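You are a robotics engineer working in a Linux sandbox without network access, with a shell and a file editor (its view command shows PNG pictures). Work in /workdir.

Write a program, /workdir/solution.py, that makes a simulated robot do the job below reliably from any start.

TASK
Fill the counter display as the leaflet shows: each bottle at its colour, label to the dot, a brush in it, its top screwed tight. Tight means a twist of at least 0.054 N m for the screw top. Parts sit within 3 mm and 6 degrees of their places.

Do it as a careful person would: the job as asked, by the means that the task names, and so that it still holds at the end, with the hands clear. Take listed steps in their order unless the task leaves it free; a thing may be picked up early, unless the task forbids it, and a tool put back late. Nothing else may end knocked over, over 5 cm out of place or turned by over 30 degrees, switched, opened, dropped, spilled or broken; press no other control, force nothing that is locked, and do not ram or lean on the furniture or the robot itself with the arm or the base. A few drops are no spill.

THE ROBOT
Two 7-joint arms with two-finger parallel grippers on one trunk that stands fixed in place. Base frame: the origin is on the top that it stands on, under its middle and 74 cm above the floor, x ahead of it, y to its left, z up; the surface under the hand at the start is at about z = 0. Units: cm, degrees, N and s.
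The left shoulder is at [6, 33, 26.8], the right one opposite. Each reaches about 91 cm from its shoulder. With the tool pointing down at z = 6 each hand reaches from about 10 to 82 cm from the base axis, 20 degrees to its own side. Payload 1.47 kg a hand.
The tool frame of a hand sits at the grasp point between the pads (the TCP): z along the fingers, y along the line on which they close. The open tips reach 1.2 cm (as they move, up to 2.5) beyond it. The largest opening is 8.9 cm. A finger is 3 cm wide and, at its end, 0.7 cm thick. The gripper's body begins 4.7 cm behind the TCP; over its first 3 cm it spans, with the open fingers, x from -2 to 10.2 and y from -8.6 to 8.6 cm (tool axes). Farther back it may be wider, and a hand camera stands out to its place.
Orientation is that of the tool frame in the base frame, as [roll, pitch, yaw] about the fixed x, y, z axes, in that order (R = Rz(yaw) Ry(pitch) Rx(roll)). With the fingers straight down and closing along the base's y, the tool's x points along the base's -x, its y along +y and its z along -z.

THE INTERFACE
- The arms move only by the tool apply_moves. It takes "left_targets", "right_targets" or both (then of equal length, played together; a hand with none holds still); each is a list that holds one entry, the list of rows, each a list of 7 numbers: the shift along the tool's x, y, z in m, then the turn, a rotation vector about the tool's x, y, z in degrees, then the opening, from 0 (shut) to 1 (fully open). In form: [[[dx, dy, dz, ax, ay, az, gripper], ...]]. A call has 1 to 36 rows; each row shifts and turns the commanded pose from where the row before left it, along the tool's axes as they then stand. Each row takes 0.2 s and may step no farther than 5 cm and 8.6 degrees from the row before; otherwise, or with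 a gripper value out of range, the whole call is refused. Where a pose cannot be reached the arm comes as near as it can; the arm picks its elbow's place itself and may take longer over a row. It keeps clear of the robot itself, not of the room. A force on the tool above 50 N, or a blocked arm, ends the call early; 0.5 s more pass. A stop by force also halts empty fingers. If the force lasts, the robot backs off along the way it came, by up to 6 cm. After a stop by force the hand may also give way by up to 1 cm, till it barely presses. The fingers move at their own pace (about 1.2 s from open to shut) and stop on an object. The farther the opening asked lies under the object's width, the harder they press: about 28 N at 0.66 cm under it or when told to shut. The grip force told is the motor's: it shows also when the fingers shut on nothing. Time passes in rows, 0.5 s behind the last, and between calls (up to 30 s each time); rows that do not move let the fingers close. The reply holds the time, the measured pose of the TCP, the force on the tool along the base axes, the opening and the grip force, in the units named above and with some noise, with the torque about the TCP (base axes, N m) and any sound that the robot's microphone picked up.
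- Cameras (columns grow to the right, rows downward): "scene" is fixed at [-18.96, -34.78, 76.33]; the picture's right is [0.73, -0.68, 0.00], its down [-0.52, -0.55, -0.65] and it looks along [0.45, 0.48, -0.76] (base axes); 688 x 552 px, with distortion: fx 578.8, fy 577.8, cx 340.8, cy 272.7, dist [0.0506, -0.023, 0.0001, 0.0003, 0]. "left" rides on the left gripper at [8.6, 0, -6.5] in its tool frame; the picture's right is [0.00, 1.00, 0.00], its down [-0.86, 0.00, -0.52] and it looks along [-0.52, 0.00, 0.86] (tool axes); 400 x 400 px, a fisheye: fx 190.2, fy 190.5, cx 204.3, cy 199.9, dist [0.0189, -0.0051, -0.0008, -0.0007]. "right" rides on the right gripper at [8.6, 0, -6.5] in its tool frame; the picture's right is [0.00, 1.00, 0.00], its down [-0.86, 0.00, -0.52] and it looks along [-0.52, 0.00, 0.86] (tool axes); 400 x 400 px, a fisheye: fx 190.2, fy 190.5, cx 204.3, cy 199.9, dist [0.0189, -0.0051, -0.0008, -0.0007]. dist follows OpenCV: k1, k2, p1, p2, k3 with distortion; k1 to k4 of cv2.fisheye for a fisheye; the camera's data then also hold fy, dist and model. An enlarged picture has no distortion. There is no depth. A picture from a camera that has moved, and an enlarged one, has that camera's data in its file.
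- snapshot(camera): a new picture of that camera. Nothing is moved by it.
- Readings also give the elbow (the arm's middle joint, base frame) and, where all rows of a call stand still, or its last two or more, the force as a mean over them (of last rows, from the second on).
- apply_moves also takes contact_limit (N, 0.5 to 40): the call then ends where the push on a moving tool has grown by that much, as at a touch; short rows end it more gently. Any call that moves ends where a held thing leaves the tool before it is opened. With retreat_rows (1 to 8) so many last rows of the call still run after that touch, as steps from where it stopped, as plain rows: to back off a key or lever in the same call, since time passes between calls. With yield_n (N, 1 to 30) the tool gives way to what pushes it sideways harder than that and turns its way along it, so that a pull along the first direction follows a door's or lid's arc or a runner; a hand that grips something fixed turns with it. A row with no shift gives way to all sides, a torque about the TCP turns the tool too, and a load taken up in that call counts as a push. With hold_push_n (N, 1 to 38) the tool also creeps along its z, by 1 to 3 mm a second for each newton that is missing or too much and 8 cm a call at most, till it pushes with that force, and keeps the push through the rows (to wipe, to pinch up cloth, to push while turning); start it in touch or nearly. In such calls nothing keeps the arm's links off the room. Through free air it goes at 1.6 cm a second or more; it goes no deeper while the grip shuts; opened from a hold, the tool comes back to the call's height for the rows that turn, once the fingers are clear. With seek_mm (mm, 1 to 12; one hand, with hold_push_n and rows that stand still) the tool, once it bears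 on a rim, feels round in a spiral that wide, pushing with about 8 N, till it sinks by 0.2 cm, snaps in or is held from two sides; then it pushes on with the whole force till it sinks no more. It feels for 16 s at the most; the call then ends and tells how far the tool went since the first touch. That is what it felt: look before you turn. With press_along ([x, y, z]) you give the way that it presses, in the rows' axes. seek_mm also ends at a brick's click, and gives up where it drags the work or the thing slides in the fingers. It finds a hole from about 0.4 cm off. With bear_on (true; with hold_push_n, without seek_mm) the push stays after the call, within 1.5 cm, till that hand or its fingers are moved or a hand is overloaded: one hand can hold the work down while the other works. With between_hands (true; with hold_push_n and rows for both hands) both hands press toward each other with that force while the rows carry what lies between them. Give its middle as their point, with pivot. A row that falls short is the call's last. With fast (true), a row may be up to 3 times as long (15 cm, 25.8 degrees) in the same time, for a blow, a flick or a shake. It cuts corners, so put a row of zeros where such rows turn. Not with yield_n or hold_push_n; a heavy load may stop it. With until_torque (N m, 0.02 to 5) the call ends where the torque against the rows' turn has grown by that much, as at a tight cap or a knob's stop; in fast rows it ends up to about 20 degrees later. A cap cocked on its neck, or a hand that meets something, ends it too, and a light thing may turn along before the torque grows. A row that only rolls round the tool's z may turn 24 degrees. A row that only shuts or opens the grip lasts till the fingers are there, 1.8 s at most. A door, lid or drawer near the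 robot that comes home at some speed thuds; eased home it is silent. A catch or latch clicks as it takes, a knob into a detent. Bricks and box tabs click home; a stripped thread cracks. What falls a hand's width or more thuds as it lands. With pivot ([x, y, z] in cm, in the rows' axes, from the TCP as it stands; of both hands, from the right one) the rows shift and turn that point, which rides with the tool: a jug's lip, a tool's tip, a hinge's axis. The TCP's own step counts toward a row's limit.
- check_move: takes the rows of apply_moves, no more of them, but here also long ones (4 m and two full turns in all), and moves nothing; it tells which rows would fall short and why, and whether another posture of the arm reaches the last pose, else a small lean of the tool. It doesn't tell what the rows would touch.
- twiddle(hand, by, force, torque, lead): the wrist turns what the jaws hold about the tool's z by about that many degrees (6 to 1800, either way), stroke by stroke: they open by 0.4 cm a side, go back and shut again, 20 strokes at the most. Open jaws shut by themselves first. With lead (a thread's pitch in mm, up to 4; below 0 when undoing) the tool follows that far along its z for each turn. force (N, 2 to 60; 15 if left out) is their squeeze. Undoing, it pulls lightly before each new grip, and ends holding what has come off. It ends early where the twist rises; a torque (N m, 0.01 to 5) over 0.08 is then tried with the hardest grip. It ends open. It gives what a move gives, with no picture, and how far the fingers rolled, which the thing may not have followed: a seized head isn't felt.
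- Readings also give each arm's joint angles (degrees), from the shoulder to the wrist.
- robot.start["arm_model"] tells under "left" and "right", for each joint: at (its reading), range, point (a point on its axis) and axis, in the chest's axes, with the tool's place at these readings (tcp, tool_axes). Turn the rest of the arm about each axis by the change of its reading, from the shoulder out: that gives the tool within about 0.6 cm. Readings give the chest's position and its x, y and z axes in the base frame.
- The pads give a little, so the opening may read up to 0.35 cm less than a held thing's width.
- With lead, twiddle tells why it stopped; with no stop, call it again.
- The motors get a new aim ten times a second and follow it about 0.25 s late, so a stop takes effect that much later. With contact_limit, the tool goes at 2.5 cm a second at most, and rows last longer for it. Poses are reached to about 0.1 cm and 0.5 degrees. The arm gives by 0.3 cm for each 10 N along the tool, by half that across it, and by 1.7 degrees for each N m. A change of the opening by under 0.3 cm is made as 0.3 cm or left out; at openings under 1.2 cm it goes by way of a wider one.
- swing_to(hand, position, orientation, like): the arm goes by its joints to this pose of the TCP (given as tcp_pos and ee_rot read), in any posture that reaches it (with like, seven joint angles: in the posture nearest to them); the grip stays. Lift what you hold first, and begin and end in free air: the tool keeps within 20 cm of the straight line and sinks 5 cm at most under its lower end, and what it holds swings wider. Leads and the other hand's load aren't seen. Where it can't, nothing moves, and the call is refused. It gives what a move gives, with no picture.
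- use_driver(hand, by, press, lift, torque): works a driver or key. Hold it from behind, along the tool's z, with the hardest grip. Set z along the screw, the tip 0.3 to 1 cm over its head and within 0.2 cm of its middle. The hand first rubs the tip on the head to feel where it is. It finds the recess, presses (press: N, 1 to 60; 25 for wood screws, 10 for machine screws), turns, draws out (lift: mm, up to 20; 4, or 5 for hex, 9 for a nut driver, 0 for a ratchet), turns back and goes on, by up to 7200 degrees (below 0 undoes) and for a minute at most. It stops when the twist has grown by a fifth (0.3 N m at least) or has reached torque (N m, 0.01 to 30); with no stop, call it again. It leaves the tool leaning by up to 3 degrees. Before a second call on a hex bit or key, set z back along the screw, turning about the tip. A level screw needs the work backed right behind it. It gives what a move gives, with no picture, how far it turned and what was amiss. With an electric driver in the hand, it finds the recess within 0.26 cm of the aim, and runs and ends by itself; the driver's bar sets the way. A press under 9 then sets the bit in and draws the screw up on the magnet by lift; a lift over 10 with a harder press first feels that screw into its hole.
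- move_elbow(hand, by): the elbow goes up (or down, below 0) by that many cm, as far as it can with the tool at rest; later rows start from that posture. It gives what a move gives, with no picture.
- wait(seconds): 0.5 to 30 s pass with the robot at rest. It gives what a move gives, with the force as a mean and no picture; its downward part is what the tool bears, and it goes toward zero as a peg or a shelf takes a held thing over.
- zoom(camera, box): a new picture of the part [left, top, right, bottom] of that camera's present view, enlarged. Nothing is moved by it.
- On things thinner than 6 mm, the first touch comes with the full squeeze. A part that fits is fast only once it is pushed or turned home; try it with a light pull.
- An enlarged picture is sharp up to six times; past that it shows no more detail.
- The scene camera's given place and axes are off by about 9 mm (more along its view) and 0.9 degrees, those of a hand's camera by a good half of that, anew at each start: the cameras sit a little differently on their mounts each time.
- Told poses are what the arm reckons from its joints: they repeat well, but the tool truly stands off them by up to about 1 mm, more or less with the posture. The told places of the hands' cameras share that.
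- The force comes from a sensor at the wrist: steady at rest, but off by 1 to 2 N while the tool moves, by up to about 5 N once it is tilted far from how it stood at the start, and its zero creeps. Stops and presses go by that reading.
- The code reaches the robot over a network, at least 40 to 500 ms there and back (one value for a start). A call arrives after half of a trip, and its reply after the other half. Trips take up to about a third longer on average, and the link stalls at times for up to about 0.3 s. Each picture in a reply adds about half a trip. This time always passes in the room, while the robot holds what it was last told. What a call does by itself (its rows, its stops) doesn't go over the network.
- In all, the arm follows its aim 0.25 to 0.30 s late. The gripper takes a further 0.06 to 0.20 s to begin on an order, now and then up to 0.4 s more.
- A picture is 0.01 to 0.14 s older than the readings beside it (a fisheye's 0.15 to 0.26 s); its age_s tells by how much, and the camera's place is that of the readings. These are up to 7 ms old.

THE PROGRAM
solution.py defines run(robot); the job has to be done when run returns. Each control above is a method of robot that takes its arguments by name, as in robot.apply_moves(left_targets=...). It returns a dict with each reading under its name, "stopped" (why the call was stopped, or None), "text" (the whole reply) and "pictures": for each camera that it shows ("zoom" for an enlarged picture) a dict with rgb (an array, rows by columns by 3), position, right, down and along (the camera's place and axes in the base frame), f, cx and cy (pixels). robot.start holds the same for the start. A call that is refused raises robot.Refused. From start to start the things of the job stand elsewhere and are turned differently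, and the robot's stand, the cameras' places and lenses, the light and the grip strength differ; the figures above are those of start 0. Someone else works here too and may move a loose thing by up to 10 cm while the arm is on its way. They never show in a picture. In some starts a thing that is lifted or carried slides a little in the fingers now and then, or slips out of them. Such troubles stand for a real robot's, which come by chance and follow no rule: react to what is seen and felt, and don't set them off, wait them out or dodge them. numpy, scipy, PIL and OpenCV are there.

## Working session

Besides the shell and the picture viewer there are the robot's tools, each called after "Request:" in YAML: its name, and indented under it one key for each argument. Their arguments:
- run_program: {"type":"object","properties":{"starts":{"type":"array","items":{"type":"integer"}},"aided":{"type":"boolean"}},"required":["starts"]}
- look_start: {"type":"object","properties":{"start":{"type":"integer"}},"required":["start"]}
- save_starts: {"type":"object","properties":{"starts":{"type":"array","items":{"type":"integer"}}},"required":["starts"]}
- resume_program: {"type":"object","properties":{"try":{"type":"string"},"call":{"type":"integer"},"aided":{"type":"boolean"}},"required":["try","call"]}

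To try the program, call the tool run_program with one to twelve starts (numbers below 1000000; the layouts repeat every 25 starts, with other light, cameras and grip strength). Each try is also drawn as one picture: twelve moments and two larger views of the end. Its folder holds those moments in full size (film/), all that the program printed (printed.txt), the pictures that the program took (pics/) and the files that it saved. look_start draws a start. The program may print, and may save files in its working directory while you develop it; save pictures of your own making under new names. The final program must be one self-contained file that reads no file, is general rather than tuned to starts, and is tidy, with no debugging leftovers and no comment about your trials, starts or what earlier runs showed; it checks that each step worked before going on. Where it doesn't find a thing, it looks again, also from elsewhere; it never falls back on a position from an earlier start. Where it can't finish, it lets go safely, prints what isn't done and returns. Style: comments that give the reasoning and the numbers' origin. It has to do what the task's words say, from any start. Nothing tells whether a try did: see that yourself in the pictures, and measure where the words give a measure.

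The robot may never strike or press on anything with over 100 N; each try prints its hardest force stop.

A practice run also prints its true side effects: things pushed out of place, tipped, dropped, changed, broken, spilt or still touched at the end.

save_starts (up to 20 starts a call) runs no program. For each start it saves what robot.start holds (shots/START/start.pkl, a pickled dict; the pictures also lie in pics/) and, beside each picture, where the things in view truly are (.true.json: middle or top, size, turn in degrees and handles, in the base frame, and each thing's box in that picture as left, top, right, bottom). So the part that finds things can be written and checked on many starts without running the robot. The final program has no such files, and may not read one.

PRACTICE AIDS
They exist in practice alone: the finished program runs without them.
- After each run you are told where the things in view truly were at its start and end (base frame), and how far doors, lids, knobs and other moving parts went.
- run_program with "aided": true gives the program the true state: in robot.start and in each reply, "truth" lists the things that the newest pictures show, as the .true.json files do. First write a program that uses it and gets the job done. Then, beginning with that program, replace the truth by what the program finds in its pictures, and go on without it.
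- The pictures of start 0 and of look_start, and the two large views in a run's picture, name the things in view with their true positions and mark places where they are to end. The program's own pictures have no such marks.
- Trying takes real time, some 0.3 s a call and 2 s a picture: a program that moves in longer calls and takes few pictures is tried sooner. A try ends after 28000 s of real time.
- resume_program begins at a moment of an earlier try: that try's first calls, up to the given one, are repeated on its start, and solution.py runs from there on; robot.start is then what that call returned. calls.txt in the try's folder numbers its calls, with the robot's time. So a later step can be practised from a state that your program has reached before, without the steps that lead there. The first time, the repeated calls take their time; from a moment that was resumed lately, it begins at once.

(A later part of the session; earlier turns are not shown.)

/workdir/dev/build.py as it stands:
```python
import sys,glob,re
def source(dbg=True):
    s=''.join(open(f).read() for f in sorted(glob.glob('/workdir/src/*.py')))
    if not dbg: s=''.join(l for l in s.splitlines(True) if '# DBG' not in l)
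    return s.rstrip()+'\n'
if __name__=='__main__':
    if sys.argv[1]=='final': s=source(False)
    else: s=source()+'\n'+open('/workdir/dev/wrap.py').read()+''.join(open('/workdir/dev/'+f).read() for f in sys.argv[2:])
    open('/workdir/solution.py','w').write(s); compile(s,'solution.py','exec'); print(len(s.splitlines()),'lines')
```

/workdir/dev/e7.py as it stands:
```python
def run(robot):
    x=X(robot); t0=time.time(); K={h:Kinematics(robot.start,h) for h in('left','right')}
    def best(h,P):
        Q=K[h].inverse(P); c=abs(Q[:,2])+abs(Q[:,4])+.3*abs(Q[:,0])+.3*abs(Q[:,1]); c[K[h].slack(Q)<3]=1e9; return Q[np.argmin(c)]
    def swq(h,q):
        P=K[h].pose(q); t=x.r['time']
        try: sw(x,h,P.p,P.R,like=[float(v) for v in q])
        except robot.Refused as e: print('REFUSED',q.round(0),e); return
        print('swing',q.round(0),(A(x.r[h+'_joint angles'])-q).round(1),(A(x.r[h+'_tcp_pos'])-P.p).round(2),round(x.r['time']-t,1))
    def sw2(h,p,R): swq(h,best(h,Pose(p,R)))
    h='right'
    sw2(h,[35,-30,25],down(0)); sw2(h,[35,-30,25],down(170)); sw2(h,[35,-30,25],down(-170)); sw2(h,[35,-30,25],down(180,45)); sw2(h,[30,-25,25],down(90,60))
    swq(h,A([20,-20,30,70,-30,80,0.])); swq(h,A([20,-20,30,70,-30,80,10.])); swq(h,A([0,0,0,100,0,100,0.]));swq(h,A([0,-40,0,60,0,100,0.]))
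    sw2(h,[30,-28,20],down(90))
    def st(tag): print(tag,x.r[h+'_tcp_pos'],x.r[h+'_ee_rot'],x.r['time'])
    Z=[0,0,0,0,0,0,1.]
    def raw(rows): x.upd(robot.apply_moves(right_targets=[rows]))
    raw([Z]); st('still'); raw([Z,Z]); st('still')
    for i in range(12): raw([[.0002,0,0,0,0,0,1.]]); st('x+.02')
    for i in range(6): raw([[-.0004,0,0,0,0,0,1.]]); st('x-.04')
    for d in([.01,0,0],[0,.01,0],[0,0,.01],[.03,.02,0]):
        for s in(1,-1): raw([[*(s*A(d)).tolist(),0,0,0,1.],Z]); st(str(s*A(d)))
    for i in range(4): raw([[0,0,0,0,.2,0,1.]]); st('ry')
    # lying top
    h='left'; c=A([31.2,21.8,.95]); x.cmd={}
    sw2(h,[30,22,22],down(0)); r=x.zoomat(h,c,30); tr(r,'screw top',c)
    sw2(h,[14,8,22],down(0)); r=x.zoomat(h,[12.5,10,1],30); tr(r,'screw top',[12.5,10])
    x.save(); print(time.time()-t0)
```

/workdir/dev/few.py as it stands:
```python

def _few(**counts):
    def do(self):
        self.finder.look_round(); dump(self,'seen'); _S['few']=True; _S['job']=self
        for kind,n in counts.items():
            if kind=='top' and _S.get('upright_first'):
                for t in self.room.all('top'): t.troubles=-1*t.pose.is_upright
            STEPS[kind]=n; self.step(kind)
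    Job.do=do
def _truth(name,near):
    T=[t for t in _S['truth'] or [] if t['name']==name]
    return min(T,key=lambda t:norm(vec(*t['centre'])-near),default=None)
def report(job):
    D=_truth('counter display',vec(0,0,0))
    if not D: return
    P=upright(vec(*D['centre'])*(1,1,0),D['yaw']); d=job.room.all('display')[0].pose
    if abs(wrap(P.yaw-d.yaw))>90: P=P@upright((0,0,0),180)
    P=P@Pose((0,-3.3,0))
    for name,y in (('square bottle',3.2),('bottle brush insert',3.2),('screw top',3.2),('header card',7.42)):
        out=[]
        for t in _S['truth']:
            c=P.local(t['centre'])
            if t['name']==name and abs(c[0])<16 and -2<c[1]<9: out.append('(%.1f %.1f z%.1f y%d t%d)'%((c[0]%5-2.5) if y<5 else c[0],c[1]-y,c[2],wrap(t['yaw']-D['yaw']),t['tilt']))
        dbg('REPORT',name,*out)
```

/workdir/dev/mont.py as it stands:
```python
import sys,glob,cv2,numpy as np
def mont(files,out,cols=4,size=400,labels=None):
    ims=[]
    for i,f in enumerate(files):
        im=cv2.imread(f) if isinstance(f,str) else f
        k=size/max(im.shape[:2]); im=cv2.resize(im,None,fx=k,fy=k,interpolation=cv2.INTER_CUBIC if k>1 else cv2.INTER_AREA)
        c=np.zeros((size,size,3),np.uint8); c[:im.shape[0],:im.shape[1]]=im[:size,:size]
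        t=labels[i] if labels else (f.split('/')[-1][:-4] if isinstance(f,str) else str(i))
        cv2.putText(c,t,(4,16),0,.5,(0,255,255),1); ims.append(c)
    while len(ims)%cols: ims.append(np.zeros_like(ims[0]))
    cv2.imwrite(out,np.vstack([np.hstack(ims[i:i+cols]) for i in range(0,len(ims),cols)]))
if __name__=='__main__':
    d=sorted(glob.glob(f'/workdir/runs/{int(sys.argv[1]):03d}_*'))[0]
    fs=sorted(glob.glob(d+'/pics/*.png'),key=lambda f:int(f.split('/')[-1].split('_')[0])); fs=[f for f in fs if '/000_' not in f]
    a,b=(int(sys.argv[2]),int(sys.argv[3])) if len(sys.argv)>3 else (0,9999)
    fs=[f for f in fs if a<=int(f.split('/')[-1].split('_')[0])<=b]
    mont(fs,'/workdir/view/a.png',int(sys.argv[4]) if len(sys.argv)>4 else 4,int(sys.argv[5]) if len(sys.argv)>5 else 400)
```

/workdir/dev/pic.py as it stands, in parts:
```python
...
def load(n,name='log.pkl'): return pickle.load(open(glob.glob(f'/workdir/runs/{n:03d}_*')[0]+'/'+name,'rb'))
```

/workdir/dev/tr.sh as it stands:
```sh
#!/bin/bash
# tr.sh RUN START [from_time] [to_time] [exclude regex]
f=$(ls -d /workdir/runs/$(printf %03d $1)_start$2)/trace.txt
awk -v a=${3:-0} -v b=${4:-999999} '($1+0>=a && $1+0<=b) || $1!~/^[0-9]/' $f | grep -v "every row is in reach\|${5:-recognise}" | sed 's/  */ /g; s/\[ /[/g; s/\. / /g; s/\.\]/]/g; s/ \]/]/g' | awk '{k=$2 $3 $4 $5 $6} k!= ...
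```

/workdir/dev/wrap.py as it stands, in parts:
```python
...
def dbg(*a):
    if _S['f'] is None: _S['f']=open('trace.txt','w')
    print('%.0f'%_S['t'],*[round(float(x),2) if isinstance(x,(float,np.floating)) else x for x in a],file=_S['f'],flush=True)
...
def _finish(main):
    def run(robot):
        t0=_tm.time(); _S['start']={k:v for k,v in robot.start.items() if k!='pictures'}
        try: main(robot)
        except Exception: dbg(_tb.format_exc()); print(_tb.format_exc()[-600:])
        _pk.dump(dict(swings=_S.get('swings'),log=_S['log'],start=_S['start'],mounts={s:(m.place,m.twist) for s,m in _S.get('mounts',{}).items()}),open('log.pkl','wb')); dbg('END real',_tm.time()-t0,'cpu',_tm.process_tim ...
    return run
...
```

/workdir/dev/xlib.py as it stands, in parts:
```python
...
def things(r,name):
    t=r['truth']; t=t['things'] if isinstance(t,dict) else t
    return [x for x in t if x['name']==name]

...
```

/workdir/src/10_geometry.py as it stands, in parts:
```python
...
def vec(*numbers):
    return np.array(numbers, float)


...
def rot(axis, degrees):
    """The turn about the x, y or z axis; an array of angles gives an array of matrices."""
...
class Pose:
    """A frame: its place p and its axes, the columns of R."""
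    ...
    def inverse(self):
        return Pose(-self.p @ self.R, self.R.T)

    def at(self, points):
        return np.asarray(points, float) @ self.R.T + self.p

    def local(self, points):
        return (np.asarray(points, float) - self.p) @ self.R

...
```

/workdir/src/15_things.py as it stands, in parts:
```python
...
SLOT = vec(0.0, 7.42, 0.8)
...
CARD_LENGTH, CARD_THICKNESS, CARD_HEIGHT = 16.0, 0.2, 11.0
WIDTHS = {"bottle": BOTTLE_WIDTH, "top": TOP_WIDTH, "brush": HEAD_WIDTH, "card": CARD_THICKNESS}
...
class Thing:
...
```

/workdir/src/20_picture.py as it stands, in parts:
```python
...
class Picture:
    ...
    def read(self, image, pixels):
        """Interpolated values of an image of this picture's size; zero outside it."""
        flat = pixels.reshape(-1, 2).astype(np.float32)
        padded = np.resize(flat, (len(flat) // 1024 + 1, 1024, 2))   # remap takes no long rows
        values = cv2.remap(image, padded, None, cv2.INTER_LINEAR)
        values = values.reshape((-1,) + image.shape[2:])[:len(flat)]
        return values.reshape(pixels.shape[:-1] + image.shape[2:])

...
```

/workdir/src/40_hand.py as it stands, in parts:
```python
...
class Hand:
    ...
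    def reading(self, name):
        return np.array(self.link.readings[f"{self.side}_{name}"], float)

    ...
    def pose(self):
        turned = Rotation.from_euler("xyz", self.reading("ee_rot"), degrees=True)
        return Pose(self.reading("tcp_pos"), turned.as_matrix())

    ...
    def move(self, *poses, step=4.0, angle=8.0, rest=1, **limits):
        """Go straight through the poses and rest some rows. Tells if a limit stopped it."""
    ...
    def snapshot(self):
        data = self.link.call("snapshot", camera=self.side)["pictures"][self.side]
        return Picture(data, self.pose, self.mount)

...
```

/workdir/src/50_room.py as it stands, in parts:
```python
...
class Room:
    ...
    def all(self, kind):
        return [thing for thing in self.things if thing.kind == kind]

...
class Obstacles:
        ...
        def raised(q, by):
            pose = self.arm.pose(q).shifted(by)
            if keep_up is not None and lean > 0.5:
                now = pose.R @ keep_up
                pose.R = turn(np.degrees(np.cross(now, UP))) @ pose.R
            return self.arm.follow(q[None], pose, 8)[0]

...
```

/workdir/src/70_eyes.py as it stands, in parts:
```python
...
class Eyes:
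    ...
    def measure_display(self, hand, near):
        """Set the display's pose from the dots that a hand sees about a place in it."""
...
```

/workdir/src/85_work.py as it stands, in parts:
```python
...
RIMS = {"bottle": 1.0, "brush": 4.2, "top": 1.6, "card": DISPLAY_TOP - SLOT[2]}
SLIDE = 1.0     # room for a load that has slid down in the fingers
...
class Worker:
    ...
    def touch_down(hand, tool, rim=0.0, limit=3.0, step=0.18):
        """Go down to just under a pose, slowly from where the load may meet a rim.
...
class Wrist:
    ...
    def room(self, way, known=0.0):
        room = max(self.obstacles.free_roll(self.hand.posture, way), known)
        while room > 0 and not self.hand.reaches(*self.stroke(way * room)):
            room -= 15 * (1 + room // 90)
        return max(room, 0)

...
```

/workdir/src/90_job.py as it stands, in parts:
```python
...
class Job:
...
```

```bash
cd /workdir; W=150 dev/tr.sh 54 336 2055 2320 | grep -v "pressed\|TEXT" | head -70; echo; W=150 dev/tr.sh 54 329 1815 1895 | grep -v TEXT
```

```text
2058 gripped card left 0.17 [0.04 -0.02 -0.01]
2060 PUT home 2.3 [24.28 9.01 0.8] [53 -33 -0 149 0 64 -35]
2064 dots [1, 2, 3] [0.03 0.03 0] -0.0
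2083 card heights {np.float64(-1.0): np.float64(0.002221150526938942), np.float64(1.0): np.float64(-0.011888770804518778)} -0.05
2088 corner 0.0 [6.5 -0.05 -0.53]
2093 wall -0.0 [8 -0.03 -0.51] [0.5 0.5 0.7]
2096 level 0.12 0 [8.01 -0.03 -0.47] [-7.97 -0.05 0.41] [0.1 1.5 0.1] [0.12 0.06 0.01]
2102 level 0.2 0 [8.06 -0.07 -0.55] [-7.94 0.02 -0.5] [0.6 4.3 0.9] [0.57 -0.03 0.06]
2105 card down 0.0 0.79 [0.6 1.9 1.6] [0.24 -0.01 0.05]
2111 level 0.15 0.4 [8.12 -0.04 -0.59] [-7.88 -0.12 -0.5] [1.8 3.9 0.2] [0.48 -0.05 -0.08]
2114 card down 0.0 0.82 [1.1 0.1 0.9] [0.32 -0.05 -0.17]
2119 level 0.15 -0.4 [8.12 -0.09 -0.49] [-7.87 -0.08 -0] [1 2.9 0.8] [0.37 -0.01 0.06]
2123 level 0.3 0 [8.12 -0.02 -0.57] [-7.87 -0.04 0.06] [0.4 2.1 0.7] [0.28 0.1 -0.01]
2124 TROUBLE the card doesn't go down into the slot
2124 PUT home 2.3 [24.25 9.04 0.8] [53 -33 0 149 0 64 -35]
2127 dots [1, 2, 3, 4] [0 0.02 0] -0.04
2146 card heights {np.float64(-1.0): np.float64(-0.1479092039386778), np.float64(1.0): np.float64(0.15993734186208508)} 1.1
2151 corner 0.0 [6.56 -0.02 -0.45]
2156 wall -0.16 [8.16 -0.02 -0.5] [0.5 0.7 0.3]
2162 level 0.12 0 [8.22 -0.04 -0.44] [-7.78 -0.04 -0.14] [0.4 0.5 0.1] [0.26 0.09 0]
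2165 level 0.2 0 [8.21 -0.03 -0.52] [-7.77 -0.03 0.31] [0.7 1.6 0.5] [0.31 0.09 0.01]
2169 level 0.15 0.4 [8.25 0 -0.57] [-7.74 -0.08 0.14] [0.8 3.4 0.8] [0.47 -0.02 -0.04]
2174 level 0.15 -0.4 [8.29 0.01 -0.56] [-7.71 0.03 -0.54] [0.2 4.3 0.8] [0.58 0.12 -0.01]
2177 card down 0.0 0.87 [-0.7 -0.2 0.6] [0.23 0.04 0.02]
2181 level 0.3 0 [8.28 0.02 -0.58] [-7.7 0.05 0.19] [-0.1 4 1.5] [0.39 0.07 -0.01]
2183 TROUBLE the card doesn't go down into the slot
2183 PUT home 2.3 [24.22 9.04 0.8] [53 -34 -1 150 -0 63 -36]
2185 dots [1, 2, 3, 4] [-0.02 -0.01 0] -0.01
2204 card heights {np.float64(-1.0): np.float64(-0.07874907347153881), np.float64(1.0): np.float64(0.09935260346173935)} 0.64
2209 corner 0.0 [6.42 -0.01 -0.52]
2215 wall -0.29 [8.29 -0.02 -0.5] [0.3 0.3 0.1]
2219 level 0.12 0 [8.33 0.05 -0.51] [-7.65 0.07 0.21] [0.4 1.6 0.4] [0.19 0.05 0.02]
2225 level 0.2 0 [8.38 -0.01 -0.56] [-7.62 -0.01 -0.48] [0.2 4.3 1] [0.47 -0.01 0.04]
2228 card down 0.0 0.73 [0.1 1.2 0.5] [0.24 0.07 -0.01]
2231 level 0.15 0.4 [8.37 -0.03 -0.53] [-7.61 -0.09 0.31] [0.9 2 -0.1] [0.28 0.09 -0.01]
2237 level 0.15 -0.4 [8.42 -0.06 -0.52] [-7.58 0.07 -0.52] [0.2 4.6 0.3] [0.58 0.06 0.12]
2240 card down 0.0 0.85 [-0.3 -0.1 0.7] [0.16 0.06 0.02]
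2245 level 0.3 0 [8.43 -0.03 -0.59] [-7.57 0.06 -0.2] [-0.1 3.7 1] [0.36 0.05 0]
2246 TROUBLE the card doesn't go down into the slot
2246 PUT home 2.3 [24.24 9.02 0.8] [54 -35 -2 151 -0 63 -36]
2249 dots [1, 2, 3, 4] [-0.01 -0 0] -0.03
2268 card heights {np.float64(-1.0): np.float64(-0.18666503399105094), np.float64(1.0): np.float64(0.13914416167602273)} 1.17
2273 corner 0.0 [6.45 -0.03 -0.56]
2279 wall -0.45 [8.45 -0.02 -0.69] [0.2 0.9 0.3]
2284 level 0.12 0 [8.52 -0 -0.55] [-7.47 -0.01 -0.03] [-0.2 0.1 0.2] [0.25 0.01 -0.01]
2289 level 0.2 0 [8.58 -0.03 -0.54] [-7.42 -0.07 -0.53] [0.5 2 0.2] [0.25 0 0]
2294 card down 0.0 -0.01 [0.2 -0.1 0.7] [0 0.02 -0.01]
2298 DONE card 1 (array([0.06, -0.11, 0]), -88.0, 0)
2308 REPORT square bottle (-0.0 0.0 z3.7 y1 t0) (-0.0 0.1 z3.7 y1 t0) (-0.0 0.1 z3.7 y1 t0) (-0.1 0.0 z3.7 y1 t0) (0.0 0.0 z3.7 y1 t0) (0.0 0.1 z3.7 y
2308 REPORT bottle brush insert (-0.0 0.1 z4.5 y33 t0) (-0.1 0.0 z4.5 y-28 t0) (-0.1 0.1 z4.5 y-29 t0) (-0.0 0.0 z4.5 y94 t0) (-0.0 0.1 z4.5 y33 t0) (
2308 REPORT screw top (-0.0 0.0 z6.7 y-27 t0) (0.0 0.1 z6.7 y-10 t0)
2308 REPORT header card (0.0 0.1 z6.3 y0 t0)
2314 END real 1890.13 cpu 227.92

1824 back 345 -0.02 [0.2 0.6 0.3] -0.29
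1856 TROUBLE the right hand fell short by 0.1 cm
1856 TIGHTEN right [62 -51 0 167 0 63 -137] 0.0
1864 dots [3, 4, 5] [0.01 -0 0] 0.01
1871 gripped top right 1.87 [0.01 -0.02 -0.02]
1882 screw tight 36.3 [0 0.06 0.07 0.08 0.08]
1890 DONE top 6 (array([2.78, 14.73, -0.5]), -164.0, 0)
1890 plan home 2.3
1890 TAKE card 0 [38.82 -17.78 6.1] right lean 0.03 [25 -18 0 143 0 55 -53]
1895 confirm card 0.98 [0.01 -0.05 0] 0.38 0.92
```

```bash
cd /workdir; cat > /tmp/cs.py <<'EOF'
import glob,re,collections
C=collections.Counter(); S=collections.Counter()
for f in sorted(glob.glob('/workdir/runs/04[1-8]_start*/trace.txt')+glob.glob('/workdir/runs/05*_start*/trace.txt')):
    L=open(f).read().split('\n'); lv=[l for l in L if ' level ' in l]
    if not lv: continue
    C[len(lv)]+=1
    w=lv[-1].split(); S[w[2],w[3]]+=1
    if len(lv)>2: print(f.split('/')[3],len(lv),sum('TROUBLE' in l and 'card' in l for l in L),w[2:4], [l for l in L if 'PUT' in l][-1].split('] ')[-1])
print(sorted(C.items())); print(S)
EOF
python3 /tmp/cs.py;  W=150 dev/tr.sh 54 333 1740 1860 | grep -v "TEXT" | head -40
```

```text
041_start163 3 0 ['0.15', '0.4'] [ 57. -14.   0. 134.   0.  60. -38.]
041_start210 3 0 ['0.15', '0.4'] [ 68.  -2.   0. 121.   0.  60. -24.]
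041_start216 11 2 ['0.12', '0'] [ 60. -55.  -1. 160.  -0.  75.  52.]
048_start235 3 0 ['0.15', '0.4'] [ 68.  -2.  -0. 122.  -0.  60. -23.]
048_start241 4 0 ['0.15', '-0.4'] [ 60. -56.  -0. 161.  -0.  75.  53.]
048_start254 6 1 ['0.12', '0'] [ 61. -21.   0. 140.  -0.  61. -18.]
054_start333 6 1 ['0.12', '0'] [ 51. -24.   0. 143.  -0.  61.  82.]
054_start335 3 0 ['0.15', '0.4'] [ 68.  -2.   0. 122.   0.  60. -24.]
054_start336 17 3 ['0.2', '0'] [ 54. -35.  -2. 151.  -0.  63. -36.]
[(1, 54), (2, 4), (3, 4), (4, 1), (6, 2), (11, 1), (17, 1)]
Counter({('0.12', '0'): 57, ('0.2', '0'): 5, ('0.15', '0.4'): 4, ('0.15', '-0.4'): 1})
1743 level 0.15 0.4 [-8.07 -0.09 -0.51] [7.93 -0 -0.46] [-0.8 -0.3 -0.5] [-0.13 0.2 0]
1746 card down 0.0 0.45 [0.4 0.8 0.4] [-0.02 0.1 -0.02]
1749 card down 0.06 0.47 [0.3 1.3 0.5] [0.04 0.1 -0.08]
1752 card down -0.06 0.45 [0.5 1 0.6] [0.05 0.06 -0.07]
1754 card down 0.12 0.56 [-0.2 1.6 -0.9] [0.1 0.08 -0.11]
1757 card down -0.12 0.51 [0.7 1.1 -0.4] [0.01 0.05 -0.03]
1759 pressed [-0.1 -0.2 -0.4] [-0.15 0.09 0.07]
1763 level 0.15 -0.4 [-8.05 0.02 -0.52] [7.95 -0.15 -0.44] [-1.7 -1.7 0.9] [-0.3 0.29 0.19]
1766 card down 0.0 0.49 [0.4 0.2 0.5] [-0.12 0.11 0.08]
1768 card down 0.06 0.46 [0.6 0.3 0.4] [-0.1 0.09 0.03]
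1771 card down -0.06 0.45 [0.9 -1.3 0.3] [-0.2 -0.02 0.14]
1774 card down 0.12 0.44 [0.2 0.5 0.6] [-0.03 0.14 0.13]
1777 card down -0.12 0.47 [1.2 -0.1 0.4] [-0.15 0.04 0.08]
1779 pressed [-2 -2.4 -2.5] [-0.33 0.26 0.05]
1783 level 0.3 0 [-8.12 -0.03 -0.53] [7.88 -0.05 -0.37] [-2.7 -1.8 -0.2] [-0.24 0.39 0.02]
1786 card down 0.0 0.43 [0.4 0.6 0.5] [-0.01 0.09 -0.02]
1789 card down 0.06 0.42 [0.1 0.9 0.6] [-0.04 0.05 -0.03]
1792 card down -0.06 0.43 [1.4 0.2 0.5] [-0.13 0.03 -0.06]
1794 card down 0.12 0.44 [0.6 1.3 0.6] [-0.06 0.1 0.03]
1797 card down -0.12 0.49 [1.3 -0.1 0.2] [-0.09 -0.03 0.04]
1799 TROUBLE the card doesn't go down into the slot
1799 PUT home 2.3 [27.21 6.39 0.8] [51 -24 0 143 -0 61 82]
1800 dots [2, 3, 4] [0.02 0 0] -0.05
1814 card heights {np.float64(1.0): np.float64(0.5238452905326874), np.float64(-1.0): np.float64(0.32459262215571805)} 0.71
1817 corner 0.0 [-6.57 0.03 -0.01]
1821 corner -0.06 [-6.46 -0.07 -0.61]
1826 wall 0.14 [-7.86 -0.06 -0.6] [-0.7 -0.5 0.1]
1828 pressed [-1 -0.4 0] [-0.12 0.16 0]
1831 level 0.12 0 [-7.97 -0.05 -0.45] [8.03 -0.07 -0.43] [-2.5 -1.2 -0.2] [-0.19 0.31 0.01]
1835 card down 0.0 0.02 [0.6 0.5 0.2] [-0.04 0.04 0]
1838 DONE card 1 (array([0.08, 0.1 , 0]), -150.0, 0)
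1850 REPORT square bottle (-0.0 0.0 z3.7 y1 t0) (0.0 0.1 z3.7 y1 t0) (-0.0 0.2 z3.7 y1 t0) (-0.0 0.2 z3.7 y1 t0) (0.0 0.1 z3.7 y1 t0) (0.0 0.2 z3.7 y1
1850 REPORT bottle brush insert (-0.0 0.2 z4.5 y148 t0) (0.0 0.1 z4.5 y148 t0) (0.0 0.2 z4.5 y149 t0) (-0.0 0.0 z4.5 y148 t0) (-0.0 0.1 z4.5 y148 t0) 
1850 REPORT screw top (0.0 0.1 z6.7 y82 t0) (-0.0 0.0 z6.7 y77 t0)
1850 REPORT header card (-0.1 0.1 z6.3 y0 t0)
1855 END real 1736.72 cpu 227.6
```

```bash
cd /workdir; grep -E "^(209|210|211|212)[0-9] " runs/054_start336/trace.txt | cut -c1-260 | grep -v "^2124" | head -24; grep -E "pressed|level|card down|wall|heights" runs/041_start216/trace.txt | tail -42 | cut -c1-150 | head -24
```

```text
2093 wall -0.0 [ 8.   -0.03 -0.51] [0.5 0.5 0.7]
2095   pressed [0.5 1.3 0.4] [0.12 0.14 0.01]
2096 level 0.12 0 [ 8.01 -0.03 -0.47] [-7.97 -0.05  0.41] [0.1 1.5 0.1] [0.12 0.06 0.01]
2098   pressed [1.2 5.3 2.6] [ 0.44 -0.05  0.03]
2102 level 0.2 0 [ 8.06 -0.07 -0.55] [-7.94  0.02 -0.5 ] [0.6 4.3 0.9] [ 0.57 -0.03  0.06]
2105 card down 0.0 0.79 [0.6 1.9 1.6] [ 0.24 -0.01  0.05]
2107   pressed [1.4 5.4 1.5] [ 0.5   0.04 -0.15]
2111 level 0.15 0.4 [ 8.12 -0.04 -0.59] [-7.88 -0.12 -0.5 ] [1.8 3.9 0.2] [ 0.48 -0.05 -0.08]
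2114 card down 0.0 0.82 [1.1 0.1 0.9] [ 0.32 -0.05 -0.17]
2116   pressed [1.3 2.6 0.1] [0.33 0.01 0.08]
2119 level 0.15 -0.4 [ 8.12 -0.09 -0.49] [-7.87 -0.08 -0.  ] [1.  2.9 0.8] [ 0.37 -0.01  0.06]
2120   pressed [1.5 5.3 2.4] [ 0.51  0.02 -0.02]
2123 level 0.3 0 [ 8.12 -0.02 -0.57] [-7.87 -0.04  0.06] [0.4 2.1 0.7] [ 0.28  0.1  -0.01]
2127   TEXT check_move ['every row is in reach']
2127 dots [1, 2, 3, 4] [0.   0.02 0.  ] -0.04
697   pressed -0.37 [0.1 0.4 2.5]
699   pressed -0.38 [-0.4  2.8  7.7]
1252   pressed -0.87 [ 1.5 -1.9  8.2]
1583   pressed -0.88 [0.7 1.8 7.8]
1767   pressed -0.88 [-0.8  0.4  9. ]
1950   pressed -0.54 [-0.7 -1.3  2.6]
1953   pressed -0.88 [ 0.2 -0.2  7.9]
2084   pressed -0.88 [-1.3  0.7  8.9]
2210   pressed -0.89 [0.6 1.6 8.4]
2334 card heights {np.float64(-1.0): np.float64(-0.020926824421366952), np.float64(1.0): np.float64(0.03506477319753465)} 0.2
2344 wall -0.04 [ 8.04 -0.03 -0.38] [-1.  -0.6  0.7]
2345   pressed [-0.4 -0.6  0.6] [ 0.07 -0.06 -0.02]
2349 level 0.12 0 [ 8.16  0.02 -0.47] [-7.84 -0.01 -0.39] [-0.7 -0.4  0.7] [ 0.07 -0.09  0.  ]
2353 card down 0.42 [ 0.2 -0.6  1.3] [ 0.04 -0.06  0.01]
2355   pressed [-0.5 -0.5  0.6] [ 0.07 -0.02 -0.01]
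2358 level 0.2 0 [ 8.18 -0.08 -0.46] [-7.82 -0.05 -0.18] [-0.7 -0.6  0.9] [ 0.07 -0.04 -0.01]
2360   pressed [-2.7 -0.2  0.9] [ 0.16  0.1  -0.11]
2364 level 0.15 0.4 [ 8.2  -0.03 -0.46] [-7.8  -0.14 -0.38] [-2.5  0.3  0.5] [ 0.15  0.29 -0.15]
2367 card down 0.46 [-0.3  0.   1.6] [ 0.13 -0.01 -0.05]
2369   pressed [-1.1 -1.   1. ] [-0.05 -0.04 -0.01]
2373 level 0.15 -0.4 [ 8.14 -0.05 -0.51] [-7.86  0.01 -0.43] [-0.4 -0.5  0.7] [ 0.06 -0.06  0.  ]
2376 card down 0.48 [ 2.4 -1.3  1.5] [-0.04 -0.22  0.09]
2378   pressed [-1.2 -0.4  0.1] [ 0.01  0.05 -0.02]
2381 level 0.3 0 [ 8.2  -0.06 -0.57] [-7.79 -0.06  0.02] [-2.3 -0.6  0.2] [ 0.04  0.15 -0.03]
```

```bash
cd /workdir/dev; grep -E " 212[2-5]\.[0-9] s" ../runs/054_start336/calls.txt; ls ../runs/054_start336/*.pkl; sed -n 26,50p env.py; grep -l "robot.start\|pickle\|_pk" *.py | tr '\n' ' '; cat r2.py | head -30
```

```text
1044 2122.6 s apply_moves
1045 2124.2 s apply_moves
1046 2125.5 s swing_to
../runs/054_start336/log.pkl
../runs/054_start336/state_seen_259.pkl
../runs/054_start336/state_trouble_2124.pkl
../runs/054_start336/state_trouble_2182.pkl
../runs/054_start336/state_trouble_2246.pkl
def load_state(run,name):
    d=run.d if hasattr(run,'d') else run; S=pickle.load(open(sorted(glob.glob(f'{d}/state_{name}*.pkl'))[0],'rb')); st=pickle.load(open(d+'/log.pkl','rb'))['start']
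    class R: start=dict(st,**S['readings'],pictures={'left':None,'right':None}); Refused=KeyError
    job=Job(R); room=job.room
    for t in S['things']:
        th=Thing(t['kind'],Pose(*t['pose'])); th.home,th.marks,th.colour=t['home'],t['marks'],t['colour']; room.things.append(th)
    for t,th in zip(S['things'],room.things): th.base=None if t['base'] is None else room.things[t['base']]
    for h,H in zip(S['hands'],room.hands):
        H.load=None if h['load'] is None else room.things[h['load']]; H.hold=h['hold'] and Pose(*h['hold']); H.asked=h['asked']; H.failed_postures=h['failed']; H.mount.place,H.mount.twist=h['mount']
        if H.side==S['working']: job.mover.working=H
    room.sides=S['sides']; job.eyes.dot_colours=S['dots']
    if S['field'] is not None: room.furniture.field=S['field'].astype(float)
    return job
_S={}
e10.py e11.py e14.py e7.py e8.py e9.py env.py final_043.py j1.py pic.py t1.py t15.py t16.py t17.py t18.py t19.py t2.py t21.py t3.py t4.py t5.py t6.py t7.py u3.py v1.py w1.py w2.py w3.py w4.py w5.py w6.py wrap.py x3.py xlib.py from env import *
cases=[]
for d in sorted(glob.glob('/workdir/runs/02[89]_*')+glob.glob('/workdir/runs/035_*')):
    T=[int(l.split()[0]) for l in open(d+'/trace.txt') if 'TROUBLE there is no free way' in l]
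    for f in sorted(glob.glob(d+'/state_trouble_*')):
        t=int(f.split('_')[-1][:-4])
        if any(abs(t-x)<=1 for x in T): cases.append((d,t))
n=0;ok=0;tt=0
for d,t in cases:
    job=load_state(d,'trouble_%d'%t); side=[l for l in open(d+'/trace.txt') if 'no free way' in l and abs(int(l.split()[0])-t)<=1][0].split()[-2]
    h=[h for h in job.room.hands if h.side==side][0]
    if not h.failed_postures: continue
    o=job.mover.obstacles(h); b=job.mover.balls(h)
    for g in h.failed_postures[-1:] if '130' not in d else h.failed_postures[:4]:
        out,entry=o.way_out(h.posture,b),o.way_out(g,b)
        if out is not None: job.link.readings[side+'_joint angles']=out
        ku=h.hold.R[:,2] if h.load is not None and h.load.kind=='bottle' else None; res=[]
        for seed in (0,1,2):
            t0=time.time(); w=o.for_swings().route(g if entry is None else entry,b,ku,seed); dt=time.time()-t0; res.append('%s/%.1fs'%(w and len(w),dt)); n+=1; ok+=w is not None; tt+=dt
        print(d[-12:],t,side,h.load and h.load.kind,out is not None,entry is not None,'%.1f %.1f'%(o.for_swings().arm_spare(h.posture[None],b)[0],o.for_swings().arm_spare(g[None],b)[0]),*res)
print(ok,n,tt)
```

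```bash
cd /workdir/dev; cat > res.py <<'EOF'

def resumed(robot,d,name):
    S=_pk.load(open(f'/workdir/runs/{d}/state_{name}.pkl','rb')); st=_pk.load(open(f'/workdir/runs/{d}/log.pkl','rb'))['start']
    pics={s:robot.snapshot(camera=s)['pictures'][s] for s in ('left','right')}
    class R:
        start=dict(st,**{k:v for k,v in robot.wait(seconds=.5).items() if k!='pictures'},pictures=pics); Refused=robot.Refused
        def __getattr__(s,k): return getattr(robot,k)
    job=Job(R()); room=job.room
    for t in S['things']:
        th=Thing(t['kind'],Pose(*t['pose'])); th.home,th.marks,th.colour=t['home'],t['marks'],t['colour']; th.is_tight=th.home is not None; room.things.append(th)
    for t,th in zip(S['things'],room.things): th.base=None if t['base'] is None else room.things[t['base']]
    for h,H in zip(S['hands'],room.hands):
        H.load=None if h['load'] is None else room.things[h['load']]; H.hold=h['hold'] and Pose(*h['hold']); H.asked=h['asked']; H.failed_postures=h['failed']; H.mount.place,H.mount.twist=h['mount']
        if H.load: H.width=WIDTHS[H.load.kind]
        if H.side==S['working']: job.mover.working=H
    room.sides=S['sides']; job.eyes.dot_colours=S['dots']; room.furniture.field=S['field'].astype(float)
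    return job
EOF
cat > sl1.py <<'EOF'

def main(robot):
    job=resumed(robot,'054_start336','trouble_2124'); hand=job.mover.working; D=job.room.all('display')[0]
    job.eyes.measure_display(hand,SLOT)
    for press,aside,yaw in [(.12,0,0),(.12,.06,0),(.12,-.06,0),(.05,0,0),(.12,0,.25),(.12,0,-.25),(.05,.06,0),(.05,-.06,0),(.12,.12,0),(.12,-.12,0),(.12,0,0),(.05,0,0)]:
        place=D.pose@Pose(SLOT); rim, half = place.raised(RIMS["card"]), vec(CARD_LENGTH / 2, 0, 0)
        def tool(end, lean, inset, across, depth, yaw=0.0):
            corner = Pose(end * half + (-end * inset, across, -depth), rot("z", yaw) @ rot("y", end * lean))
            return rim @ corner @ Pose(-end * half) @ hand.hold.inverse()
        def corner(end): return rim.local((hand.pose @ hand.hold).at(end * half))
        def F(): return rim.R.T@hand.reading('wrist_force'),rim.R.T@hand.reading('ft_torque')
        end = np.sign(hand.hold.R[0, 0]); heights={}
        for each in (-end, end):
            hand.move(tool(each, 6, 0, 0.7, -SLIDE - 0.8), rest=0)
            hand.move(tool(each, 6, 0, 0.7, 1.3), step=0.1, contact_limit=1.5)
            heights[each] = corner(each)[2]; hand.move(hand.aim.raised(1.0), rest=0)
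        droop = np.degrees((heights[1] - heights[-1]) / CARD_LENGTH)
        hand.hold = hand.hold @ Pose((0, 0, -(heights[1] + heights[-1]) / 2), rot("y", droop))
        for across in (0,-.05,.05,-.1,.1):
            hand.move(tool(end, 6, 1.5, across, -0.35), rest=3); f0=F()
            hand.move(tool(end, 6, 1.5, across, 0.5), step=0.08, contact_limit=1.5)
            if corner(end)[2] < -0.3: break
            hand.move(tool(end, 6, 1.5, across, -0.35), rest=0)
        across = corner(end)[1]
        hand.move(tool(end, 6, -1.2, across, 0.5), step=0.08, contact_limit=2)
        wall = CARD_LENGTH / 2 - end * corner(end)[0]
        def G(): return np.r_[F()[0]-f0[0]].round(1),F()[1]-f0[1]
        dbg('TRY',press,aside,yaw,'droop',droop,'across',across,'wall',wall); across+=aside
        hand.move(tool(end, 3.5, wall - press, across, 0.5, yaw), angle=1.0,rest=3); dbg('   p',corner(end),corner(-end),*G())
        s=hand.move(tool(end, 0, wall - press, across, 0.5, yaw), angle=0.25, contact_limit=3.5,rest=3); dbg('   l',corner(end),corner(-end),*G(),bool(s))
        if corner(-end)[2]<-.3:
            hand.move(tool(end, 0, wall + 0.04, across, 0.6, yaw),rest=3); dbg('   r',corner(end),corner(-end),*G())
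            dbg('   down',Worker.touch_down(hand,tool(end, 0, wall + 0.04, across, RIMS["card"], yaw),0,5,.12))
        hand.move(hand.aim.raised(3),step=.5)
run=_finish(main)
EOF
python3 build.py dev few.py res.py sl1.py
```

```text
3236 lines
```

Request:
resume_program:
  try: "054_start336"
  call: 1045
  aided: true

```text
start 336: the program ran to its end; ended at 2567 s after 169 calls; force stops 0; side effects: bt header is still touched; picture: runs/055_start336/film.png
truly, at the start (base frame, cm): counter display middle [20.1, 8.9, 1.1], turned -88.0 degrees; square bottle middle [15.4, 57.4, 2.5], turned -84.0 degrees; bottle brush insert middle [15.2, -13.7, 3.4], turned -81.0 degrees; square bottle middle [9.5, -22.3, 2.5], turned 25.0 degrees; bottle brush insert middle [15.8, -17.2, 3.4], turned -81.0 degrees; square bottle middle [38.9, 33.6, 2.5], turned -96.0 degrees; bottle brush insert middle [16.3, -20.6, 3.4], turned -81.0 degrees; square bottle middle [19.7, 41.3, 2.5], turned 177.0 degrees; bottle brush insert middle [19.1, -13.1, 3.4], turned -81.0 degrees; square bottle middle [33.8, 38.9, 2.5], turned 101.0 degrees; bottle brush insert middle [19.7, -16.5, 3.4], turned -81.0 degrees; square bottle middle [36.7, -37.1, 2.5], turned 7.0 degrees; bottle brush insert middle [20.3, -20.0, 3.4], turned -81.0 degrees; header card middle [36.1, -5.7, 6.1], turned -61.0 degrees; screw top middle [4.1, 19.7, 1.0], turned 106.0 degrees; screw top middle [15.0, 35.0, 1.0], turned 102.0 degrees
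truly, at the end (base frame, cm): counter display middle [20.0, 8.8, 1.1], turned -88.0 degrees; square bottle middle [19.6, 21.4, 3.7], turned -87.0 degrees; square bottle middle [19.8, 16.3, 3.7], turned -87.0 degrees; square bottle middle [20.0, 11.3, 3.7], turned -87.0 degrees; square bottle middle [20.1, 6.3, 3.7], turned -87.0 degrees; square bottle middle [20.3, 1.3, 3.7], turned -87.0 degrees; square bottle middle [20.5, -3.7, 3.7], turned -88.0 degrees; header card middle [24.3, 8.6, 10.6], turned -88.0 degrees; screw top middle [19.6, 21.4, 6.7], turned -111.0 degrees; screw top middle [20.5, -3.7, 6.7], turned -99.0 degrees; screw top middle [19.8, 16.3, 6.7], turned -20.0 degrees; screw top middle [20.0, 11.3, 6.7], turned -173.0 degrees; screw top middle [20.3, 1.3, 6.7], turned -60.0 degrees; screw top middle [20.1, 6.3, 6.7], turned -92.0 degrees; header rest middle [36.2, -5.6, 0.9], turned -61.0 degrees; brush block middle [17.6, -16.9, 2.5], turned -81.0 degrees
```

```bash
cd /workdir; sed 's/  */ /g; s/\[ /[/g' runs/055_start336/trace.txt | cut -c1-150
```

```text
2122 dots [1, 2, 3, 4] [0.01 0.02 0. ] -0.05
2149 TRY 0.12 0 0 droop 1.01 across -0.0 wall -0.16
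2151 p [8.2 -0.02 -0.55] [-7.76 0.01 0.53] [-4.4 -0. 1.2] [-0.04 0.4 -0.03]
2154 l [8.23 -0.03 -0.52] [-7.76 0.03 0.08] [-2. 0.2 -0.4] [-0.06 0.22 -0.03] True
2182 TRY 0.12 0.06 0 droop 0.34 across -0.03 wall -0.21
2184 p [8.25 -0. -0.43] [-7.71 0.02 0.63] [-2.9 -0.5 0.1] [-0.09 0.2 -0.04]
2186 l [8.24 -0.01 -0.45] [-7.74 0.04 0.22] [-2.4 -0. 0.1] [-0.02 0.18 -0.02] True
2215 TRY 0.12 -0.06 0 droop 0.24 across 0.02 wall -0.28
2217 p [8.28 -0. -0.52] [-7.68 -0.01 0.57] [-2.5 0.3 1.5] [-0.03 0.17 -0.01]
2222 l [8.32 -0.05 -0.46] [-7.68 -0.05 -0.37] [-1.6 0.8 -0.1] [0.03 0.29 0. ] False
2224 r [8.33 0. -0.48] [-7.67 0. -0.53] [-2.4 -0.1 1.5] [-0.03 0.2 -0.03]
2227 down -0.02
2255 TRY 0.05 0 0 droop 0.07 across -0.05 wall -0.27
2258 p [8.3 -0.02 -0.51] [-7.67 -0.02 0.52] [-0.7 -0.4 0.1] [0.06 -0.02 0. ]
2262 l [8.35 -0.07 -0.41] [-7.65 -0.05 -0.41] [-0.4 0. 0. ] [0.1 0.03 -0.01] False
2264 r [8.28 -0.03 -0.54] [-7.72 -0. -0.56] [-0.1 -0.7 0.2] [0.1 -0.01 0. ]
2267 down 0.0
2314 TRY 0.12 0 0.25 droop 0.08 across 0.07 wall 0.44
2316 p [7.71 0.17 -0.02] [-8.27 0.14 0.84] [-4.2 -0.5 8.6] [-0.12 -0.03 -0.03]
2318 l [7.83 0.23 -0. ] [-8.15 0.06 0.8 ] [-1.5 -0. 3.1] [-0.02 0.05 0.02] True
2346 TRY 0.12 0 -0.25 droop -0.01 across -0.02 wall -0.27
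2349 p [8.29 -0.07 -0.48] [-7.68 0.07 0.55] [-2. -0. 0.1] [-0.03 0.17 -0.01]
2353 l [8.35 -0.05 -0.42] [-7.65 0.06 -0.38] [-1.7 0.5 -0.5] [-0.09 0.26 -0.01] False
2355 r [8.35 -0.02 -0.49] [-7.65 0.09 -0.49] [-1.6 -0.1 1.8] [-0.09 0.17 0. ]
2358 down 0.0
2386 TRY 0.05 0.06 0 droop -0.02 across -0.02 wall -0.31
2389 p [8.31 0.08 -0.48] [-7.66 0.07 0.54] [-1.2 -0.7 -0.5] [-0.06 0.05 -0.06]
2392 l [8.36 0.08 -0.43] [-7.64 0.1 -0.13] [-1.7 -0.8 -0.1] [0.01 0.09 -0.01] True
2420 TRY 0.05 -0.06 0 droop 0.09 across 0.02 wall -0.31
2423 p [8.29 -0.04 -0.56] [-7.68 -0.01 0.51] [-0.5 -0.1 -0.5] [0.02 -0.05 -0.02]
2427 l [8.39 -0.07 -0.5 ] [-7.61 -0.04 -0.44] [-1.2 0.2 -0.5] [-0.01 0.09 -0.02] False
2429 r [8.29 -0.05 -0.54] [-7.71 -0.03 -0.53] [-0.1 0. 0.3] [0.01 -0. -0.01]
2432 down 0.04
2460 TRY 0.12 0.12 0 droop -0.09 across 0.02 wall -0.29
2462 p [8.31 0.1 -0.47] [-7.65 0.12 0.6 ] [-1.1 -0.9 -0.5] [-0.11 -0.04 -0.03]
2464 l [8.33 0.12 -0.53] [-7.65 0.14 0.24] [-2.8 -1.5 1.2] [-0.02 0.06 0.01] True
2492 TRY 0.12 -0.12 0 droop 0.07 across -0.02 wall -0.32
2495 p [8.33 -0.04 -0.49] [-7.64 -0.1 0.52] [-1. 0.7 0.9] [0.07 0.1 0.02]
2498 l [8.34 -0.05 -0.49] [-7.65 -0.05 0.04] [-1. 1. 0.4] [0.11 0.21 0. ] True
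2526 TRY 0.12 0 0 droop -0.05 across -0.06 wall -0.31
2528 p [8.34 0.03 -0.59] [-7.63 0.03 0.44] [-1.1 -1. 0.1] [0.04 0.09 -0.04]
2531 l [8.38 -0.05 -0.52] [-7.62 -0.05 -0.11] [-1.1 0. -0.3] [0.06 0.23 0.01] True
2560 TRY 0.05 0 0 droop 0.28 across -0.04 wall -0.36
2562 p [8.39 -0.05 -0.41] [-7.58 -0.05 0.58] [-0.6 0.3 0.2] [0.05 0.08 0. ]
2564 l [8.4 -0.05 -0.47] [-7.58 -0.02 0.32] [-0.7 -0.3 -0.2] [0.02 0.03 -0.02] True
2566 END real 240.58 cpu 2.33
```

```bash
cd /workdir/dev; python3 - <<'EOF'
s=open('sl1.py').read()
a=s.index("        s=hand.move(tool(end, 0, wall - press"); b=s.index("        if corner(-end)[2]<-.3")
s=s[:a]+"""        for i in range(4):
            s=hand.move(tool(end, 0, wall - press, across, 0.5, yaw), angle=0.25, contact_limit=3.5); dbg('   l',corner(end),corner(-end),G()[0],bool(s))
            if not s: break
"""+s[b:]
s=s.replace("dbg('   p',corner(end),corner(-end),*G())","pass").replace("dbg('   r',corner(end),corner(-end),*G())","pass")
a=s.index("[(.12,0,0)"); b=s.index(":\n",a)
s=s[:a]+"[(.12,0,0),(.07,0,0)]*5"+s[b:]
s=s.replace("(0,-.05,.05,-.1,.1)","(0,-.05,.03,-.03,0,-.08,.06,-.02,0)")
open('sl1.py','w').write(s)
EOF
python3 build.py dev few.py res.py sl1.py
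```

```text
3238 lines
```

Request:
resume_program:
  try: "054_start336"
  call: 1045
  aided: true

```text
start 336: the program ran to its end; ended at 2535 s after 164 calls; force stops 0; side effects: bt header is still touched; picture: runs/056_start336/film.png
truly, at the start (base frame, cm): counter display middle [20.1, 8.9, 1.1], turned -88.0 degrees; square bottle middle [15.4, 57.4, 2.5], turned -84.0 degrees; bottle brush insert middle [15.2, -13.7, 3.4], turned -81.0 degrees; square bottle middle [9.5, -22.3, 2.5], turned 25.0 degrees; bottle brush insert middle [15.8, -17.2, 3.4], turned -81.0 degrees; square bottle middle [38.9, 33.6, 2.5], turned -96.0 degrees; bottle brush insert middle [16.3, -20.6, 3.4], turned -81.0 degrees; square bottle middle [19.7, 41.3, 2.5], turned 177.0 degrees; bottle brush insert middle [19.1, -13.1, 3.4], turned -81.0 degrees; square bottle middle [33.8, 38.9, 2.5], turned 101.0 degrees; bottle brush insert middle [19.7, -16.5, 3.4], turned -81.0 degrees; square bottle middle [36.7, -37.1, 2.5], turned 7.0 degrees; bottle brush insert middle [20.3, -20.0, 3.4], turned -81.0 degrees; header card middle [36.1, -5.7, 6.1], turned -61.0 degrees; screw top middle [4.1, 19.7, 1.0], turned 106.0 degrees; screw top middle [15.0, 35.0, 1.0], turned 102.0 degrees
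truly, at the end (base frame, cm): counter display middle [20.0, 8.8, 1.1], turned -88.0 degrees; square bottle middle [19.6, 21.3, 3.7], turned -87.0 degrees; square bottle middle [19.8, 16.3, 3.7], turned -87.0 degrees; square bottle middle [20.0, 11.3, 3.7], turned -87.0 degrees; square bottle middle [20.1, 6.3, 3.7], turned -87.0 degrees; square bottle middle [20.3, 1.3, 3.7], turned -87.0 degrees; square bottle middle [20.5, -3.7, 3.7], turned -88.0 degrees; header card middle [24.2, 8.9, 10.0], turned -88.0 degrees; screw top middle [19.6, 21.3, 6.7], turned -111.0 degrees; screw top middle [20.5, -3.7, 6.7], turned -99.0 degrees; screw top middle [19.8, 16.3, 6.7], turned -20.0 degrees; screw top middle [20.0, 11.3, 6.7], turned -173.0 degrees; screw top middle [20.3, 1.3, 6.7], turned -60.0 degrees; screw top middle [20.1, 6.3, 6.7], turned -92.0 degrees; header rest middle [36.2, -5.6, 0.9], turned -61.0 degrees; brush block middle [17.6, -16.9, 2.5], turned -81.0 degrees
```

```bash
cd /workdir; sed 's/  */ /g; s/\[ /[/g' runs/056_start336/trace.txt | cut -c1-150
```

```text
2122 dots [1, 2, 3, 4] [0.01 0.02 0. ] -0.05
2149 TRY 0.12 0 0 droop 0.91 across 0.02 wall -0.14
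2153 l [8.17 0.04 -0.52] [-7.81 0.01 0.39] [-1. 0.2 -0.1] True
2156 l [8.22 0.07 -0.49] [-7.77 0.07 -0.25] [-1.3 0.1 0.2] True
2158 l [8.22 0.04 -0.47] [-7.78 0.03 -0.45] [-1.4 0. -0.5] True
2159 l [8.22 0.04 -0.47] [-7.78 0.07 -0.45] [-0.5 0.2 0.2] True
2164 down 0.03
2192 TRY 0.07 0 0 droop 0.06 across -0.03 wall -0.15
2196 l [8.18 0.01 -0.43] [-7.8 -0.08 0.32] [-1.2 0.1 0.4] True
2199 l [8.2 0.03 -0.51] [-7.8 -0.03 -0.28] [-1.4 0.4 0.3] True
2200 l [8.23 -0.02 -0.49] [-7.77 0.03 -0.51] [-2.3 0.9 0. ] False
2205 down -0.0
2234 TRY 0.12 0 0 droop -0.09 across 0.02 wall -0.16
2237 l [8.18 0.01 -0.49] [-7.8 0.09 0.38] [-0.8 0.2 0.3] True
2239 l [8.17 0.05 -0.48] [-7.81 0.1 0.25] [-0.9 -0.4 0.1] True
2241 l [8.23 0.01 -0.49] [-7.77 0.07 -0.18] [-1.1 -0.2 0.4] True
2243 l [8.19 -0.01 -0.48] [-7.81 0.02 -0.31] [-1.1 0.4 -0.3] True
2247 down 0.54
2274 TRY 0.07 0 0 droop 0.26 across -0.02 wall -0.19
2281 l [8.26 -0.02 -0.46] [-7.74 -0.03 -0.38] [-0.1 0.2 0.7] False
2285 down -0.01
2313 TRY 0.12 0 0 droop 0.03 across 0.02 wall -0.18
2317 l [8.23 0.04 -0.44] [-7.75 0.01 0.29] [-1.1 -0.1 -0.4] True
2319 l [8.25 0.04 -0.45] [-7.74 0.01 0.17] [-1.5 -0.2 -0.1] True
2320 l [8.24 0.03 -0.46] [-7.75 -0.03 -0.1 ] [-0.9 0. -0.7] True
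2322 l [8.25 0.05 -0.46] [-7.75 0.02 -0.2 ] [-1.3 -0.2 -0.1] True
2350 TRY 0.07 0 0 droop 0.21 across -0.01 wall -0.25
2354 l [8.28 -0.05 -0.46] [-7.7 -0.05 0.27] [-2.7 0.1 1.2] True
2357 l [8.28 -0.02 -0.48] [-7.72 0.01 -0.14] [-1.1 0.1 -0.1] True
2358 l [8.29 -0.01 -0.48] [-7.7 -0.04 -0.25] [-2.4 -0.2 -0.5] True
2360 l [8.31 -0.01 -0.47] [-7.69 -0.04 -0.41] [-1.2 0. -0.1] True
2365 down 0.02
2393 TRY 0.12 0 0 droop 0.15 across -0.0 wall -0.29
2400 l [8.34 -0.05 -0.45] [-7.66 -0.03 -0.4 ] [-1.3 -0.3 0.2] False
2405 down -0.01
2433 TRY 0.07 0 0 droop -0.07 across -0.06 wall -0.28
2438 l [8.32 0.03 -0.47] [-7.66 -0.03 0.26] [-1.3 -0.6 0. ] True
2440 l [8.31 0.04 -0.48] [-7.68 -0.02 -0.03] [-2.2 -0. -0.1] True
2442 l [8.37 -0.02 -0.47] [-7.63 -0.02 -0.56] [-3.9 0.2 1. ] False
2447 down 0.01
2476 TRY 0.12 0 0 droop 0.27 across -0.01 wall -0.31
2481 l [8.38 -0.05 -0.45] [-7.62 -0.05 -0.09] [-1.1 0.1 -0.4] True
2483 l [8.38 -0.06 -0.45] [-7.62 -0.06 -0.34] [-1.5 -0. -0.6] True
2485 l [8.37 -0.05 -0.44] [-7.63 -0.03 -0.37] [-1.6 -0.5 -0.4] True
2486 l [8.38 -0.07 -0.44] [-7.62 -0.07 -0.39] [-3.1 0.1 0.3] True
2491 down 0.06
2519 TRY 0.07 0 0 droop 0.2 across 0.02 wall -0.35
2522 l [8.38 0.01 -0.48] [-7.6 0.03 0.38] [-0.9 -0.7 -0.5] True
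2525 l [8.39 -0. -0.44] [-7.61 0.02 0.03] [-1. -0.8 -0.5] True
2527 l [8.4 0.05 -0.47] [-7.59 0.07 -0.14] [-0.6 -1. -0.2] True
2528 l [8.39 0.01 -0.5 ] [-7.61 0.04 -0.31] [-2.1 -0.3 0.2] True
2532 down 0.62
2534 END real 227.97 cpu 2.02
```

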